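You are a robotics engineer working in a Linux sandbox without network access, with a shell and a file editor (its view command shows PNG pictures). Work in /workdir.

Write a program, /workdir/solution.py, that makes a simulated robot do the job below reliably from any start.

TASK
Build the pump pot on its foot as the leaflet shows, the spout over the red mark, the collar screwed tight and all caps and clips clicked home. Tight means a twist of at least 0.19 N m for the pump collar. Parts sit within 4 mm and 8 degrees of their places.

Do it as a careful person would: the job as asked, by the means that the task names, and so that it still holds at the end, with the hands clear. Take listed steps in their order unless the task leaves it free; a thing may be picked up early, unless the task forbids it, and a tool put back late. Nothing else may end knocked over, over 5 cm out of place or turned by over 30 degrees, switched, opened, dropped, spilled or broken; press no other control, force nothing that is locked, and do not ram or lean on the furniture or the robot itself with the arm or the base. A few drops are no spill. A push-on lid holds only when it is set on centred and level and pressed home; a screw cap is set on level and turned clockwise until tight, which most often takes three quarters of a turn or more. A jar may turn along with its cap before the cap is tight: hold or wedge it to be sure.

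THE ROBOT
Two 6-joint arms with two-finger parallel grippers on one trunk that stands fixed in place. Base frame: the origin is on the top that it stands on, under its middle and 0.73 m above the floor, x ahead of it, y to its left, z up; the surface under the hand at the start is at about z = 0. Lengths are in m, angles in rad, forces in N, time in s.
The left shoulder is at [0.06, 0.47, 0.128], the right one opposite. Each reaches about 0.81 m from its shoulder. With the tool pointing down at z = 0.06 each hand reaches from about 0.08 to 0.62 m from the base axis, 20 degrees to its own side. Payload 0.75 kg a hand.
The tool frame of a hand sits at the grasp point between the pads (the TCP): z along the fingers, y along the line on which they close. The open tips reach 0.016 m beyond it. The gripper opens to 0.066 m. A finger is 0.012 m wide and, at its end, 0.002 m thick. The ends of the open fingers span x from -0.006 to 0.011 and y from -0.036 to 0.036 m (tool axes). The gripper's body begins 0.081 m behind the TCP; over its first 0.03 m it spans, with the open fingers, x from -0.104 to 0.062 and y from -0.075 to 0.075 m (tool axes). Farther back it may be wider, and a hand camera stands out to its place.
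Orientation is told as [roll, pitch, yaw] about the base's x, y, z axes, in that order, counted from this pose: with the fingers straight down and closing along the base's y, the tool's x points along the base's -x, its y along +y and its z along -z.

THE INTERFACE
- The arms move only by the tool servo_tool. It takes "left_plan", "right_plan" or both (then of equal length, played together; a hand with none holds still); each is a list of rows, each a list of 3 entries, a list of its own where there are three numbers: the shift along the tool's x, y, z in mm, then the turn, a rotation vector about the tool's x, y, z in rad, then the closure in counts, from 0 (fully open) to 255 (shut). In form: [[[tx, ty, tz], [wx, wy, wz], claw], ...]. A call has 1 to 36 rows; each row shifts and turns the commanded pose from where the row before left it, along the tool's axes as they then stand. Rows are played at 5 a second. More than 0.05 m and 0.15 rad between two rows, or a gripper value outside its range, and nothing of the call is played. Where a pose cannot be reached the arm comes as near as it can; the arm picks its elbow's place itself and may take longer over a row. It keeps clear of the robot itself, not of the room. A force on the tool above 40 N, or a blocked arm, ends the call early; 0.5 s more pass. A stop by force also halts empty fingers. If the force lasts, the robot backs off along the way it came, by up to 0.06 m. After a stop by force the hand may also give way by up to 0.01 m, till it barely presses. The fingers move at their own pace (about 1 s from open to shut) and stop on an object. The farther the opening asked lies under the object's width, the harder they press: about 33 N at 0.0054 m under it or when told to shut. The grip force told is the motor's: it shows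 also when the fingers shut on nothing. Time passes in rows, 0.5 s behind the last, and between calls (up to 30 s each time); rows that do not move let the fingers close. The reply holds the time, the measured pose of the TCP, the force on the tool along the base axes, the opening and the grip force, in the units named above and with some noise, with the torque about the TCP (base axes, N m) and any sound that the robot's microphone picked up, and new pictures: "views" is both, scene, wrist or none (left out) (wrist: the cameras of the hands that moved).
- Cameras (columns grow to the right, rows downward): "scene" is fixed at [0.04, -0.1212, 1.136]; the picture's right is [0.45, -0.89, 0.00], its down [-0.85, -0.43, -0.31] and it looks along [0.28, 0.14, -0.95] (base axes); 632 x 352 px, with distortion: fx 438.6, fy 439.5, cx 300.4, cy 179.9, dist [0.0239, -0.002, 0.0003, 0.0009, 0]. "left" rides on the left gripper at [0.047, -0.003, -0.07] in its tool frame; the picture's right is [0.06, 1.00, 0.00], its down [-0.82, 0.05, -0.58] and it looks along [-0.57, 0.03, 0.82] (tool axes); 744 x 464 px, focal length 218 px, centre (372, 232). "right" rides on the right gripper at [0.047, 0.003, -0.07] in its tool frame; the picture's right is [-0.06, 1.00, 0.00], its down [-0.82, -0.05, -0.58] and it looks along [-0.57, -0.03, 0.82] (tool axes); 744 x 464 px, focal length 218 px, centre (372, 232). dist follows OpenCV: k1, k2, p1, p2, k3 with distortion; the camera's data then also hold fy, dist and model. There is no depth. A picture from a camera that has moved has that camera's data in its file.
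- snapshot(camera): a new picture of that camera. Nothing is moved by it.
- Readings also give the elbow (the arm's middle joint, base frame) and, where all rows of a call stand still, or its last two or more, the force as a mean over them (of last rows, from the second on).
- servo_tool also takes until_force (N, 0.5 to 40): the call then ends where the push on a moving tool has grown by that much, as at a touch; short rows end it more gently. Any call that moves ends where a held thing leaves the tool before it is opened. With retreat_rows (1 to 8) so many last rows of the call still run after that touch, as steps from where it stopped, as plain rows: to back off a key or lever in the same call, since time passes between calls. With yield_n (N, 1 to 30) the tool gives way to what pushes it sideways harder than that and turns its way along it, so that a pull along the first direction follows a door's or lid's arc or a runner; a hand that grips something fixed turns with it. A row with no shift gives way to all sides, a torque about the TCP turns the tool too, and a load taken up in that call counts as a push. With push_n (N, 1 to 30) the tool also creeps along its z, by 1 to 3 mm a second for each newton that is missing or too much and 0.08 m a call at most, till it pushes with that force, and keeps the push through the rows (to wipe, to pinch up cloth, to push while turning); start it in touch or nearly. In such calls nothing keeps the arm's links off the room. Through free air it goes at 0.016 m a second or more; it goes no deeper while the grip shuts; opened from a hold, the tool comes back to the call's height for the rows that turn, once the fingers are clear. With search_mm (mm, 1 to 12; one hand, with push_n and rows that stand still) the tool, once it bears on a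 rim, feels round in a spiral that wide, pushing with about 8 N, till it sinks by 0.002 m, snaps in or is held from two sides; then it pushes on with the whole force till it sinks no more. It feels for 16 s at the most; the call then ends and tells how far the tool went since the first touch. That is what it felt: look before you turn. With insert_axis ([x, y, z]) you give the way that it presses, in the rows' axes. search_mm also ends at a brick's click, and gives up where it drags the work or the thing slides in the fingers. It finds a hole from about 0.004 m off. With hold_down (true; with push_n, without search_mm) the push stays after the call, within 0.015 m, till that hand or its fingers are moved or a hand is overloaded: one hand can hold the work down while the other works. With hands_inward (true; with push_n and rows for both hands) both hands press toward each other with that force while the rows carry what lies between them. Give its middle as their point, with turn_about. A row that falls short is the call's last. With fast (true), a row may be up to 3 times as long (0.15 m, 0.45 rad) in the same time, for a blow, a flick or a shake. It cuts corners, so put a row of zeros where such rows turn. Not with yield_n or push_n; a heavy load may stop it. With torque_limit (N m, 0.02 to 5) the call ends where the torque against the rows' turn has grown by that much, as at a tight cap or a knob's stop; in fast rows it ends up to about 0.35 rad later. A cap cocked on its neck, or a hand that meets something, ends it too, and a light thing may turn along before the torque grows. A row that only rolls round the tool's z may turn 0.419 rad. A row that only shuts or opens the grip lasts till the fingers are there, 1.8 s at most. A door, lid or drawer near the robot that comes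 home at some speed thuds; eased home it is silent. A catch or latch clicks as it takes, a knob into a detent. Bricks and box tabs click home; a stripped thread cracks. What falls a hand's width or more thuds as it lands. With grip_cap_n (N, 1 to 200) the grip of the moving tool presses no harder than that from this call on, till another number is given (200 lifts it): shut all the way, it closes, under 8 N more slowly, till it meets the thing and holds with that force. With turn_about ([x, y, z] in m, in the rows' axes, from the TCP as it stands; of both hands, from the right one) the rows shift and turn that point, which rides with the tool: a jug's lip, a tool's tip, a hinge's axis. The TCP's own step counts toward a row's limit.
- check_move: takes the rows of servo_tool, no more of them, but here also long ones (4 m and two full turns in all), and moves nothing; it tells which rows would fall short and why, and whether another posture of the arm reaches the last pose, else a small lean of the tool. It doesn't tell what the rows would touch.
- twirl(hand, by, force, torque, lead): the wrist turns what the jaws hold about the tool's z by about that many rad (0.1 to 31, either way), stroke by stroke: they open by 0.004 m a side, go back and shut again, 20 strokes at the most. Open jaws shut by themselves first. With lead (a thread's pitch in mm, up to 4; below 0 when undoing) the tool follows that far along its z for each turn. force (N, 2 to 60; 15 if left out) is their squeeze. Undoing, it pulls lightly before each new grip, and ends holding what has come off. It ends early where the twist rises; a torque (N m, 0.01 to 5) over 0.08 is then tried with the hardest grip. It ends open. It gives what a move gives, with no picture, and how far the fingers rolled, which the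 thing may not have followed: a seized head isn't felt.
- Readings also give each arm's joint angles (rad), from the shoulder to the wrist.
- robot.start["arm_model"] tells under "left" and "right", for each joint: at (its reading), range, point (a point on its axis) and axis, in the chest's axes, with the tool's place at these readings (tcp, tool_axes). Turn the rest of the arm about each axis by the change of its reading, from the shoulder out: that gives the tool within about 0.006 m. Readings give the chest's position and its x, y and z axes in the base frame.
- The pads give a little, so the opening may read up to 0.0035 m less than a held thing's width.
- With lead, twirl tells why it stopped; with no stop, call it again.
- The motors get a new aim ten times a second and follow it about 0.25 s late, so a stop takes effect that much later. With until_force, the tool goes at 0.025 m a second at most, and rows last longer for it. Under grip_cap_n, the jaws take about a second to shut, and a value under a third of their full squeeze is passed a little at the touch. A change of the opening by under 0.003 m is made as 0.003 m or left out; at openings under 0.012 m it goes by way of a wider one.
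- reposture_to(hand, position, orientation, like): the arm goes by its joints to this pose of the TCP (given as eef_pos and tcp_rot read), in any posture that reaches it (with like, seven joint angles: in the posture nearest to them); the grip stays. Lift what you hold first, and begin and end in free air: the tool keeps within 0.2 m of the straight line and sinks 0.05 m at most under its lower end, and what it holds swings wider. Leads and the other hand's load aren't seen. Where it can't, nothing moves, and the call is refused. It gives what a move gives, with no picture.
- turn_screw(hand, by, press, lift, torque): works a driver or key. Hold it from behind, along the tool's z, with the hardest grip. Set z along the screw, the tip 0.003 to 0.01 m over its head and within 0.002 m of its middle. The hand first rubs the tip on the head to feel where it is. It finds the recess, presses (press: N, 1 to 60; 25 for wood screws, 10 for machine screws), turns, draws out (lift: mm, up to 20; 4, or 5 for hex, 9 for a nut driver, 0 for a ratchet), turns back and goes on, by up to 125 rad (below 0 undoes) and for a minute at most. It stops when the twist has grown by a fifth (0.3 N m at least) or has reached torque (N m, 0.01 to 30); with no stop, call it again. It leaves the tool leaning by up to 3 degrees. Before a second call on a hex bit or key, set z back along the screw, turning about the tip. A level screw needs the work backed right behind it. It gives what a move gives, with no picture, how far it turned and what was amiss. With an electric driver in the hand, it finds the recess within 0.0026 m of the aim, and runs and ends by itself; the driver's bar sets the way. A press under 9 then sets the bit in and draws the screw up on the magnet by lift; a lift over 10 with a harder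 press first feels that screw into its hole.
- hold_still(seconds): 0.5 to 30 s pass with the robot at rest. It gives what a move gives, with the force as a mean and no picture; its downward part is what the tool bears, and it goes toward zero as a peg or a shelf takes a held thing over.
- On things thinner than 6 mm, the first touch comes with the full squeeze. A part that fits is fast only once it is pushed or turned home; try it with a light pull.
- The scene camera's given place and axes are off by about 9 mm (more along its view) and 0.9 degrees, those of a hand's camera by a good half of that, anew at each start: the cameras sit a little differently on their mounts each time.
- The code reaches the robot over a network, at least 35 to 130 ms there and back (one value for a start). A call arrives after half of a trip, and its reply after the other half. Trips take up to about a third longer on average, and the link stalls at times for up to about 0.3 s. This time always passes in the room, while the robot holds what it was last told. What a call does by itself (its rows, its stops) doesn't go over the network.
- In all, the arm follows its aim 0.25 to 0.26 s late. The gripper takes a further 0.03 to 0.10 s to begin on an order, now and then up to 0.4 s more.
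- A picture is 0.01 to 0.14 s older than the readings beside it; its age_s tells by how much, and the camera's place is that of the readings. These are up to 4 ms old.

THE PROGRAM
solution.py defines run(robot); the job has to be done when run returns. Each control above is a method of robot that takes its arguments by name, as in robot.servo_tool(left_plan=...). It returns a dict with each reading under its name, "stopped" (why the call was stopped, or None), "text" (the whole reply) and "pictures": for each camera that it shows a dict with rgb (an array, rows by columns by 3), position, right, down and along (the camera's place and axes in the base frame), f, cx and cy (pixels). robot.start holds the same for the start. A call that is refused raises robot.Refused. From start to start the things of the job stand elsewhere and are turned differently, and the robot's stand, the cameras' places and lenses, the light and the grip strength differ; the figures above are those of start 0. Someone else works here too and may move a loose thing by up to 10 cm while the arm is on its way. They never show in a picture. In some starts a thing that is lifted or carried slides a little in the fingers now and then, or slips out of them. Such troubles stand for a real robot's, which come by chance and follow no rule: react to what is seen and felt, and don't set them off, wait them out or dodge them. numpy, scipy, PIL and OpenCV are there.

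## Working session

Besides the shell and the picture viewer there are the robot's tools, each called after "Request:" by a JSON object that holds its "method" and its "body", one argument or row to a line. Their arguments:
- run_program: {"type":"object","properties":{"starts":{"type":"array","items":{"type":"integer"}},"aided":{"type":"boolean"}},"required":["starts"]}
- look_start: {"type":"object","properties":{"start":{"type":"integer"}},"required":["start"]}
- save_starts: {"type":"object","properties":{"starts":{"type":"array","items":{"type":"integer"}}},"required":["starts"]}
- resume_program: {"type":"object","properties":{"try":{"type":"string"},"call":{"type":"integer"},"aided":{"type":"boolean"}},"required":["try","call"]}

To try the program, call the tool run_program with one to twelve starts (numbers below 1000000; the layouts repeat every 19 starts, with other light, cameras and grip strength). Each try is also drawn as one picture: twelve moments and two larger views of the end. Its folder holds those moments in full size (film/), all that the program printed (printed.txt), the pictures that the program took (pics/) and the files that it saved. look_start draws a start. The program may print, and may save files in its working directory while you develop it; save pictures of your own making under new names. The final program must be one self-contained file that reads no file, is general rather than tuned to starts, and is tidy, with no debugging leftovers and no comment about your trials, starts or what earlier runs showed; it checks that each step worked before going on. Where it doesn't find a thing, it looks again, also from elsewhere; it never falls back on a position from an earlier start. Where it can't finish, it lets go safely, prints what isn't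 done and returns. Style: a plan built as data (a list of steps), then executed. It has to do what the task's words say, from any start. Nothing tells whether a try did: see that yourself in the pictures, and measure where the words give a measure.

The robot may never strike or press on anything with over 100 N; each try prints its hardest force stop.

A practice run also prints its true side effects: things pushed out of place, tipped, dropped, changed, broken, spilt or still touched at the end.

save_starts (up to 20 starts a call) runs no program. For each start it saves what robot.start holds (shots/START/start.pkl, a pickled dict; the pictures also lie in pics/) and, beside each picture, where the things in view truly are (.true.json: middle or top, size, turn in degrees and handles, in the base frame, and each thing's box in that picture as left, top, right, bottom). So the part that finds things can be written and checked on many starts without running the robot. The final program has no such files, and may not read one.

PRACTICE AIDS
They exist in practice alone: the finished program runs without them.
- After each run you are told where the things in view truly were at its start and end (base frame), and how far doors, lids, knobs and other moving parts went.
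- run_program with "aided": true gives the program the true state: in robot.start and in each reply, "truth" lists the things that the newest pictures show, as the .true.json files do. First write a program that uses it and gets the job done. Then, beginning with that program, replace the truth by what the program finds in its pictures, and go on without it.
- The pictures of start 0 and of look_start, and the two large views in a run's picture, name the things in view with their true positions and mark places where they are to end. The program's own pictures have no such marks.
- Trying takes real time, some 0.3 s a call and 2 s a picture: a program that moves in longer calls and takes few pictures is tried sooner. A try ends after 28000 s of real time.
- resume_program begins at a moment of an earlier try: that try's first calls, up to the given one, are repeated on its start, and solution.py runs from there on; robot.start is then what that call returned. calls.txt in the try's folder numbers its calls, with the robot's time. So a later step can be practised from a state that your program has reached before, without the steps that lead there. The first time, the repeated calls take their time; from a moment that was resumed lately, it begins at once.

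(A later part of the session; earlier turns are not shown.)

```bash
cd /workdir; wc -l src/*; cat src/s7_job.py
```

```text
   114 src/dbg.py
   214 src/s1_geom.py
   133 src/s2_parts.py
   193 src/s3_see.py
   207 src/s4_arm.py
   288 src/s5_plan.py
   485 src/s6_survey.py
   477 src/s7_job.py
  2111 total


# ---------------------------------------------------------------- the job

@dataclass
class Step:
    action: str
    part: str = ""
    on: str = ""            # the part of the pot that it is centred by
    height: float = 0.0     # of its underside in the finished pot
    entry: float = 0.0      # how far above that it first meets the pot
    lift: float = 0.0       # how far above that it has to be carried, if farther
    let_go: float = 0.0     # how far above that the fingers have to let it go
    press: float = 0.0      # the most force that it is pressed with to click home
    offset: float = 0.0     # of its place, from the axis toward the red mark
    aside: float = 0.0      # how far from the side it is brought in
    hook: float = 0.0       # how far it is hooked over on its far side before its near side follows
    play: tuple = (0.001, 0.001)        # how far it may be off along its x and y and still go in


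PLAN = [
    Step("survey"),
    Step("fit", "ball ring", "foot", 0.008, entry=0.008),
    Step("fit", "bottom pan", "foot", 0.016, entry=0.016),
    Step("fit", "pivot cap", "bottom pan", 0.020, entry=0.012, press=25),
    Step("fit", "liner seat", "bottom pan", 0.020, entry=0.016),
    Step("fit", "glass liner", "bottom pan", 0.038, entry=0.008),
    Step("fit", "steel jacket", "bottom pan", 0.020, entry=0.024, lift=0.152, press=26),
    Step("fit", "trim band", "steel jacket", 0.044, entry=0.107, let_go=0.102),
    Step("fit", "neck seal", "glass liner", 0.151, entry=0.025, let_go=0.0195, hook=0.001),
    Step("fit", "shoulder", "steel jacket", 0.141, entry=0.0125, lift=0.036, press=32),
    Step("fit", "riser tube", "shoulder", 0.052, entry=0.119, lift=0.171, let_go=0.054),
    Step("fit", "spout", "shoulder", 0.1635, entry=0.0095, press=25, offset=0.0563, play=(0.001, 0.003)),
    Step("fit", "bellows", "shoulder", 0.186, entry=0.0375, let_go=0.0205),
    Step("fit", "spring", "shoulder", 0.1895, entry=0.025, lift=0.034, let_go=0.012),
    Step("fit", "push plate", "shoulder", 0.216, entry=0.007),
    Step("fit", "collar", "shoulder", 0.218, entry=0.006, lift=0.027),
    Step("screw", "collar", "shoulder", 0.212),
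    Step("fit", "press cap", "collar", 0.236, entry=0.008, press=27),
    Step("fit", "handle", "shoulder", 0.1635, entry=0.0135, press=30, aside=0.05, play=(0.0006, 0.0016)),
    Step("align", "handle"),
]

ATTEMPTS = 5
PECKS = 16              # how often a part feels for its place in one attempt
HOVER = 0.015           # how far over the pot a part is held for a look
THREAD = 0.003 / (2 * np.pi)
DRAG = 2.5              # the force that a hand reads as it goes down through free air
MARK = Shape(blocks=[FOOT.blocks[0] * 1000])


class Guesses:
    """Where a place that is felt for may lie, as offsets from where it is seen, and how likely each is."""

    def __init__(self, play):
        self.offsets, self.play = (np.array(list(np.ndindex(21, 21))) - 10) * 0.0004, np.array(play)
        self.odds = (1 + (norm(self.offsets) / 0.0015) ** 2) ** -3

    def chances(self, offsets):
        return np.exp(-0.5 * norm((offsets[..., None, :] - self.offsets) / self.play) ** 2)

    def best(self):
        return self.offsets[(self.chances(self.offsets) @ self.odds).argmax()]

    def missed(self, offset):
        self.odds *= 1 - 0.7 * self.chances(offset)


class Job:
    def __init__(self, robot):
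        self.scene = Scene([Arm(robot, side) for side in ("left", "right")])
        self.eyes = Eyes(self.scene)
        self.failures = 0       # in the step at hand
        self.owed = 0  # DEV

    # ---- taking and letting go

    def confirm(self, name, hold, spread, least):
        """Measures a part from the hand that is coming for it; gives the tool's pose at the grasp, and the view."""
        scene, before, view = self.scene, self.scene.at[name], self.eyes.look(hold.arm)
        found = self.eyes.locate(name, [view], spread)
        if found.quality < least / (1 + self.failures) or norm((found.T - before)[:3, 3]) > 0.008:
            scene.doubts.add(name)
            raise Trouble(f"the {name} is not where it was")
        round_part = PARTS[name].spins > 2 and not PARTS[name].keyed
        scene.at[name] = found.T @ turn(Z, -yaw_of(inv(before) @ found.T) * round_part)
        return scene.at[name] @ hold.alike @ hold.grasp, view

    def approach(self, name, hold, spread):
        """Brings the open fingers round a part, by two close looks at it; gives the tool's pose there."""
        arm, scene = hold.arm, self.scene
        arm.jaws(opening_for(hold.width, hold.room))
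        scene.go(arm, arm.reach(scene.at[name] @ hold.alike @ hold.grasp @ shift(z=-BACK_OFF)))
        T, view = self.confirm(name, hold, spread, SURE)
        self.eyes.review(view, name)
        if any(norm((scene.at[other] - T)[:2, 3]) < 0.25 for other in scene.doubts) and not self.failures:
            raise Trouble(f"something near the {name} has been moved")
        arm.glide(T @ shift(z=-0.022))
        arm.settle(T @ shift(z=-0.022), within=0.0015)
        T, _ = self.confirm(name, hold, spread / 2, 0.7 * SURE)
        arm.glide(T @ shift(z=-0.004), 0.25)
        arm.nudge(T @ shift(z=-0.002))
        arm.settle(T, within=0.0008)
        if norm((arm.tool() - T)[:3, 3]) > 0.005:
            scene.doubts.add(name)
            raise Trouble(f"the fingers do not get round the {name}")
        return T

    def take(self, name, hold):
        arm, scene = hold.arm, self.scene
        scene.park(scene.other(arm))
        T = self.approach(name, hold, ON_TABLE)
        scene.held[arm] = name, inv(scene.at.pop(name) @ hold.alike) @ arm.tool()
        arm.jaws(0, PARTS[name].squeeze)
        arm.glide(shift(z=PARTS[name].rise) @ T, 0.2)
        arm.glide(scene.way_out(arm), 0.25)
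        if self.eyes.measure_hold(self.eyes.look(arm)) < SURE / (1 + self.failures):
            arm.glide(shift(z=PARTS[name].rise) @ T, 0.25)
            arm.glide(T, 0.2)
            self.let_go(arm)
            scene.doubts.add(name)
            raise Trouble(f"the {name} does not sit right in the hand")

    def let_go(self, arm):
        """Eases off, opens the fingers and draws them back."""
        arm.nudge(arm.tool(), 0)
        gripped, opening = arm.width, opening_for(arm.width, 0.008)
        arm.jaws(opening)
        if arm.width < opening - 0.003:         # the fingers are not to stay wedged in anything
            arm.jaws((gripped + arm.width) / 2)
        if arm in self.scene.held:
            name, grasp = self.scene.held.pop(arm)
            self.scene.at[name] = arm.tool() @ inv(grasp)
        arm.glide(arm.tool() @ shift(z=-BACK_OFF), 0.3)

    def lower(self, arm, T, point, force, until=-0.01, free=1.0):
        """Brings the tool straight down toward T, till a click, a push of that force, or the height until.

        Heights are those of a point in the tool's frame, over where it lies at T; above the height free it is in
        free air. It gives the height that is left.
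        """
        def height():
            return (apply(arm.tool(), point) - apply(T, point))[2]

        push, clicks, wanted = 0.0, arm.clicks, height()
        for _ in range(100):
            before = height()
            if before < until + 0.0007 or push > force + 12 or arm.clicks > clicks:
                break
            stride = 0.0015 if abs(before - free) < 0.004 else 0.003
            wanted = max(min(wanted, before) - stride, before - 0.003, until)
            arm.nudge(shift(z=wanted) @ T, 0.35 * (wanted > free),
                      arm.give(apply(arm.tool(), point), [0, 0, 0, 0, 0, -push]))
            felt = arm.force[2] - DRAG
            if felt > force and before - height() < 0.0008:
                break
            push += (height() - wanted) * (1000 if min(felt, force - 7) > 3 else 400 * (wanted <= free))
        return height()

    def lower_part(self, arm, goal, *limits):
        grasp = self.scene.held[arm][1]
        return self.lower(arm, goal @ grasp, inv(grasp)[:3, 3], *limits)

    def put_down(self, arm, spots=()):
        """Sets the held part on the table: at one of the given spots if it can, else at a free one."""
        scene = self.scene
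        name, grasp = scene.held[arm]
        hanging = turn(Y, np.pi) @ inv(grasp)       # the last resort: as it hangs under the hand
        hanging[2, 3] += max(-apply(hanging, PARTS[name].shape.points)[:, 2].min(), 0.02)
        for spot in [*spots, *(spot for rest in (*PARTS[name].rests, hanging) for spot in scene.free_spots(name, rest, 25))]:
            with suppress(NoWay):
                spot = scene.turned_to_suit(arm, spot, UP * RISE)
                scene.go(arm, arm.reach(shift(z=RISE) @ spot @ grasp))
                break
        else:
            raise Trouble(f"there is no place to put the {name} down")
        self.eyes.measure_hold(self.eyes.look(arm))
        arm.glide(shift(z=0.008) @ spot @ scene.held[arm][1], 0.25)
        self.lower_part(arm, spot, 3, -0.006, 0.004)
        self.let_go(arm)
        scene.at[name] = shift(*(scene.at[name] - spot)[:2, 3]) @ spot
        found = self.eyes.locate(name, [self.eyes.look(arm)], ON_TABLE)
        if found.quality > SURE:
            scene.at[name] = found.T
        else:
            scene.doubts.add(name)

    # ---- building

    def place_of(self, step):
        at = self.scene.at
        yaw = yaw_of(at["shoulder" if step.on == "shoulder" else "foot"])
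        return shift(*at[step.on][:2, 3], step.height) @ turn(Z, yaw) @ shift(y=-step.offset)

    def sight(self, arm, step, goal):
        """Measures the held part and the pot in one picture; gives the goal as it lies in that picture."""
        view, scene = self.eyes.look(arm), self.scene
        if self.eyes.measure_hold(view) < 0.6 * SURE / (1 + self.failures):
            self.put_down(arm)
            raise Trouble(f"the {step.part} is not to be seen in the hand")
        before, found = self.place_of(step), self.eyes.locate(step.on, [view], ON_POT)
        if found.quality > 0.5 * SURE and found.count > 30:
            scene.move_pot(shift(*(found.T - scene.at[step.on])[:2, 3]))
            scene.at[step.on] = scene.at[step.on] @ turn(Z, yaw_of(inv(scene.at[step.on]) @ found.T) * PARTS[step.on].keyed)
        elif found.count > 100 * (1 + self.failures):
            scene.doubts.add("foot")
            raise Trouble("the pot is not where it was")
        return self.place_of(step) @ inv(before) @ goal

    def peck(self, arm, step, goal):
        """Feels for the held part's place at the goal, and presses it home there; tells whether it is in."""
        held, entry, clicks = self.scene.held, step.entry - step.let_go, arm.clicks
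        pad = apply(goal @ held[arm][1], PAD)
        outward = unit((pad - goal[:3, 3]) * [1, 1, 0]) * step.hook
        goal = shift(*pad - outward) @ twist(np.r_[np.cross(outward, UP) * 80, 0, 0, 0]) @ shift(*-pad) @ goal
        arm.glide(shift(z=entry + 0.008) @ goal @ held[arm][1], 0.25)
        if step.aside:
            with suppress(NoWay):
                self.eyes.measure_swing(arm, step.on)
        arm.settle(shift(z=entry + 0.005) @ goal @ held[arm][1], inv(held[arm][1])[:3, 3], 0.6 * min(step.play), 4)
        if step.hook:
            self.lower_part(arm, goal, 4, 0.002, entry)
            goal = shift(*2.2 * outward) @ goal
            arm.nudge(shift(z=0.0015) @ goal @ held[arm][1], 0)
        left = self.lower_part(arm, goal, 4, 0.0 if step.let_go else -0.01, entry)
        if left > max(entry - 0.004, 0.003):
            return False
        if step.press:
            for _ in range(2):
                if arm.clicks <= clicks + self.owed:
                    left = self.lower_part(arm, goal, step.press)
            if step.part == "steel jacket" and arm.clicks == clicks and left < 0.003:
                self.owed = 1
                return True
            if arm.clicks > clicks:
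                self.owed = 0
            return arm.clicks > clicks
        if left > 0.004 and not step.let_go:
            self.lower_part(arm, goal, 11, 0.001)
        return True

    def insert(self, arm, step, goal, way):
        """Carries the held part over the pot, feels it into its place, and lets it go."""
        scene, entry, top = self.scene, step.entry - step.let_go, way[2]

        def tool(height, x=0.0, y=0.0):
            return shift(x, y, height) @ goal @ scene.held[arm][1]

        if norm((arm.tool() - tool(0))[:2, 3]) > 0.02:
            scene.go(arm, arm.reach(tool(top, *way[:2])))
            goal = self.sight(arm, step, goal)
            for height in [top] * (step.aside > 0 or step.lift > step.entry):
                arm.glide(tool(height), 0.3)
                arm.settle(tool(height), inv(scene.held[arm][1])[:3, 3], 0.001, 3)
        guesses, doubtful = Guesses(step.play), step.aside or step.lift or self.failures
        for count in range(PECKS):
            if doubtful:
                arm.glide(tool(entry + HOVER), 0.3)
                goal = scene.turned_to_suit(arm, self.sight(arm, step, goal), way * UP)
            if self.peck(arm, step, goal @ shift(*guesses.best())):
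                scene.park(scene.other(arm))
                return self.let_go(arm)
            stop = (inv(goal) @ arm.tool() @ inv(scene.held[arm][1]))[:3, 3]
            guesses.missed(stop[:2])
            doubtful = count % 3 == 0 or abs(stop[2] - entry) > 0.004
        scene.park(scene.other(arm))
        arm.glide(tool(top), 0.3)
        scene.doubts.add("foot")
        raise Trouble(f"the {step.part} does not go into its place")

    def ease_down(self, step):
        """Presses on the high side of a ring that has caught on its way down; gives the arm that did it."""
        scene, profile = self.scene, PARTS[step.part].shape.profile
        T, choices = scene.at[step.part], []
        side, lean, heading, roll = RANDOM.uniform((-0.6, 0, -1, -np.pi), (0.6, 1.1, 1, np.pi), (500, 4)).T
        sides = turn(Z, np.arctan2(-T[1, 2], -T[0, 2]) + side)
        tools = sides @ turn(Z, heading) @ turn(Y, np.pi + lean) @ turn(Z, roll)
        inward = (tools[:, :3, 0] * sides[:, :3, 0]).sum(1) < 0
        corners = np.where(inward[:, None], (0.0083, 0, 0.016), (-0.0021, 0, 0.016))
        spots = scene.at[step.on][:3, 3] + sides[:, :3, 0] * (profile[:, 0].min() + 0.0012)
        spots[:, 2] = max(T[2, 3] - 0.012, step.height + 0.001) + profile[:, 1].max()
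        tools[:, :3, 3] = spots - (tools[:, :3, :3] @ corners[..., None])[..., 0]
        start = T[2, 3] + profile[:, 0].max() * tilt_of(T) + profile[:, 1].max() + 0.01 - spots[0, 2]
        for arm in scene.arms:
            costs = scene.rate(arm, tools, 0.002, UP * start, scene.things([step.part]), 0.001) + 2 * side ** 2 + lean ** 2
            choices += [(costs[k], arm, tools[k], corners[k]) for k, in best_of(costs, 1)]
        if not choices:
            raise Trouble(f"no finger gets at the {step.part}")
        _, arm, end, corner = min(choices, key=lambda choice: choice[0])
        scene.park(scene.other(arm))
        arm.jaws(0.001)
        scene.go(arm, arm.reach(shift(z=start) @ end @ shift(z=-0.03)))
        found = self.eyes.locate(step.on, [self.eyes.look(arm)], ON_POT)
        if found.quality > SURE:
            end = shift(*(found.T - scene.at[step.on])[:2, 3]) @ end
        arm.glide(shift(z=start) @ end, 0.25)
        arm.settle(shift(z=start) @ end, corner)
        self.lower(arm, end, corner, 7, 0.0, start - 0.008)
        arm.glide(shift(z=0.005) @ arm.tool() @ shift(z=-BACK_OFF), 0.3)
        arm.jaws(0.04)
        return arm

    def check_home(self, step, arm):
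        """Sees to it that a part sits in its place, with pictures from other sides where one leaves a doubt."""
        scene, name, goal = self.scene, step.part, self.place_of(step)
        views = [self.eyes.look(arm)]
        self.eyes.review(views[0], name)
        for _ in range(12):
            found = self.eyes.measure_seat(name, goal, step.entry, views)
            seen = found.quality > (SURE if len(views) == 1 else 0.7 * SURE) and len(views) > (found.match < 0.6)
            if seen and abs(found.T - goal)[:3, 3].max() < 0.0035 and tilt_of(found.T) < 0.12:
                scene.at[name] = pose(turn(Z, yaw_of(found.T))[:3, :3], np.r_[found.T[:2, 3], step.height])
                return
            high_side = found.T[2, 3] + PARTS[name].shape.high[0] * np.sin(tilt_of(found.T))
            if len(views) < 3:
                scene.at[name] = found.T if seen else goal
                views.append(self.eyes.look_at(PARTS[name].shape, scene.at[name], views, [name]))
            elif seen and step.let_go and high_side < step.height + step.entry - 0.005:
                views = [self.eyes.look(self.ease_down(step))]
            else:
                break
        if not seen:
            scene.doubts.add(name)
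        raise Trouble(f"the {name} does not sit in its place")

    # ---- the steps

    def survey(self, _):
        self.eyes.survey(self.eyes.look_round(self.scene.arms))

    def fit(self, step):
        scene, name, stages = self.scene, step.part, []
        if PARTS[name].grooved and name in scene.at:
            self.eyes.tell_ends(name)
        for _ in range(6):
            goal, stop = shift(z=step.let_go) @ self.place_of(step), None
            ways = {arm: goal[:3, 1] * step.aside * np.sign(apply(inv(goal), arm.shoulder)[1])
                    + UP * (max(step.lift, step.entry) - step.let_go + HOVER) for arm in scene.arms}
            if not scene.held:
                wanted = scene.lying_on(name) or name
                if wanted == name:
                    hold, stop = scene.next_move(name, stages, goal, ways)
                else:
                    hold, stop = scene.next_move(wanted, [])
                self.take(wanted, hold)
            (arm, (wanted, _)), = scene.held.items()
            if wanted == name and stop is None:
                with suppress(NoRoom):
                    self.insert(arm, step, scene.turned_to_suit(arm, goal, ways[arm]), ways[arm])
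                    if step.press:
                        scene.at[name] = self.place_of(step)
                    else:
                        self.check_home(step, arm)
                    return scene.pot.append(name)
            self.put_down(arm, [] if stop is None else [stop])
        raise Trouble(f"no hand can bring the {name} to its place")

    def screw(self, step):
        """One hand holds the tower of the pot; the other turns the collar stroke by stroke till it is tight."""
        scene = self.scene
        holding, turning = scene.screwing_holds()
        helper, arm = holding.arm, turning.arm
        scene.park(arm)
        self.approach("shoulder", holding, ON_POT)
        helper.jaws(0)
        self.approach("collar", turning, ON_POT)
        collar, turned, twists, tight = scene.at["collar"], 0.0, [], False

        def tool_at(angle):
            sunk = np.clip(THREAD * turned, 0, max(collar[2, 3] - step.height, 0))
            return shift(z=-sunk) @ collar @ turn(Z, -angle) @ turning.grasp

        while not tight and turned < 10 * np.pi:
            arm.jaws(0)
            angle, rise = 0.0, np.zeros(1)
            while angle < STROKE * np.pi / 12 and not tight:
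                stride = 0.14 if rise[-1] < 0.14 else 0.035
                angle, turned = angle + stride, turned + stride
                arm.nudge(tool_at(angle), 0, arm.give(collar[:3, 3], [0, 0, 0, 0, 0, -3 - 2 * self.failures]))
                twists.append(-arm.torque @ arm.tool()[:3, 2])
                rise = np.array(twists) - min(np.percentile(twists, 30), 0.15)
                tight = len(rise) > 1 and rise[-2:].min() > 0.42 or len(rise) > 16 and rise[-16:].min() > 0.24
            arm.nudge(arm.tool(), 0)
            arm.jaws(FULL_OPEN)
            if not tight:
                arm.travel([arm.reach(tool_at(back)) for back in np.linspace(angle, 0, 7)[1:]])
                arm.settle(tool_at(0), within=0.0012, tries=3)
        log('screwed', turned, np.round(twists, 2).tolist())  # DEV
        self.let_go(arm)
        self.let_go(helper)
        if not tight:
            raise Trouble("the collar does not get tight")
        self.check_home(step, arm)

    def align(self, step):
        """Turns the pot on its foot, by the handle, till the spout is over the red mark."""
        scene, eyes = self.scene, self.eyes
        for _ in range(4):
            views = []
            for shape, name in ((MARK, "foot"), (SHOULDER, "shoulder"), (MARK, "foot")):
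                views.append(eyes.look_at(shape, scene.at[name], views, [name]))
            for name in ("foot", "shoulder", step.part):
                found = eyes.locate(name, views, ON_POT * [1, 1, 3, 1, 1, 1])
                if found.quality < 0.5 * SURE:
                    scene.doubts.add("foot")
                    raise Trouble(f"the {name} is not to be seen")
                scene.at[name] = found.T
            error = yaw_of(inv(scene.at["shoulder"]) @ scene.at["foot"])
            log('align error', np.degrees(error))  # DEV
            if abs(error) < 0.03:
                return
            scene.at[step.part] = scene.at["shoulder"] @ shift(z=(scene.at[step.part] - scene.at["shoulder"])[2, 3])
            hold = min((scene.best_hold(step.part, arm, scene.rate_grasps(arm, step.part, scene.at[step.part], UP * 0, ROOMY))
                        for arm in scene.arms), key=lambda hold: hold.cost)
            scene.park(scene.other(hold.arm))
            self.approach(step.part, hold, ON_POT)
            hold.arm.jaws(0)
            axis = shift(*scene.at["shoulder"][:2, 3])
            swing = axis @ turn(Z, np.clip(error, -0.5, 0.5)) @ inv(axis)
            T = swing @ hold.arm.tool()
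            hold.arm.glide(T, 0.2)
            hold.arm.settle(T, tries=3)
            self.let_go(hold.arm)
            for name in ("shoulder", "spout", step.part):
                scene.at[name] = swing @ scene.at[name]
        raise Trouble("the spout does not stay over the red mark")

    # ---- when something goes wrong

    def recover(self):
        """Takes the hands out of whatever they were in the midst of."""
        scene = self.scene
        for arm in scene.arms:
            if arm in scene.held and arm.width < EMPTY:
                name, grasp = scene.held.pop(arm)
                scene.at[name] = shift(*(arm.tool() @ inv(grasp))[:2, 3])
                scene.doubts.add(name)
            with suppress(Trouble):
                if scene.clearance(arm, arm.q[None], scene.load(arm)) > 0.01:
                    continue
                if arm in scene.held:
                    arm.glide(shift(z=0.03) @ arm.tool(), 0.25)
                else:
                    self.let_go(arm)

    def carry_out(self, step):
        """Does a step, with new attempts after a trouble; tells whether it is done."""
        self.scene.slack = 0.0
        for self.failures in range(ATTEMPTS):
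            try:
                for name in sorted(self.scene.doubts):
                    if not self.eyes.find_again(name) and name in self.scene.pot + [step.part]:
                        raise Trouble(f"the {name} is nowhere to be seen")
                    self.scene.doubts.discard(name)
                getattr(self, step.action)(step)
                return True
            except Trouble as trouble:
                print(f"{step.action} {step.part}: {trouble}")
                self.recover()
        return False

    def finish(self):
        """Puts down what a hand still holds, and takes the hands away."""
        for arm in self.scene.arms:
            with suppress(Trouble):
                if arm in self.scene.held:
                    self.put_down(arm)
                self.scene.park(arm)


def run(robot):
    job = Job(robot)
    left = list(PLAN)
    while left and job.carry_out(left[0]):
        left.pop(0)
    job.finish()
    print("Not done: " + ", ".join(f"{step.action} {step.part}" for step in left) if left else "The pump pot is built.")
```

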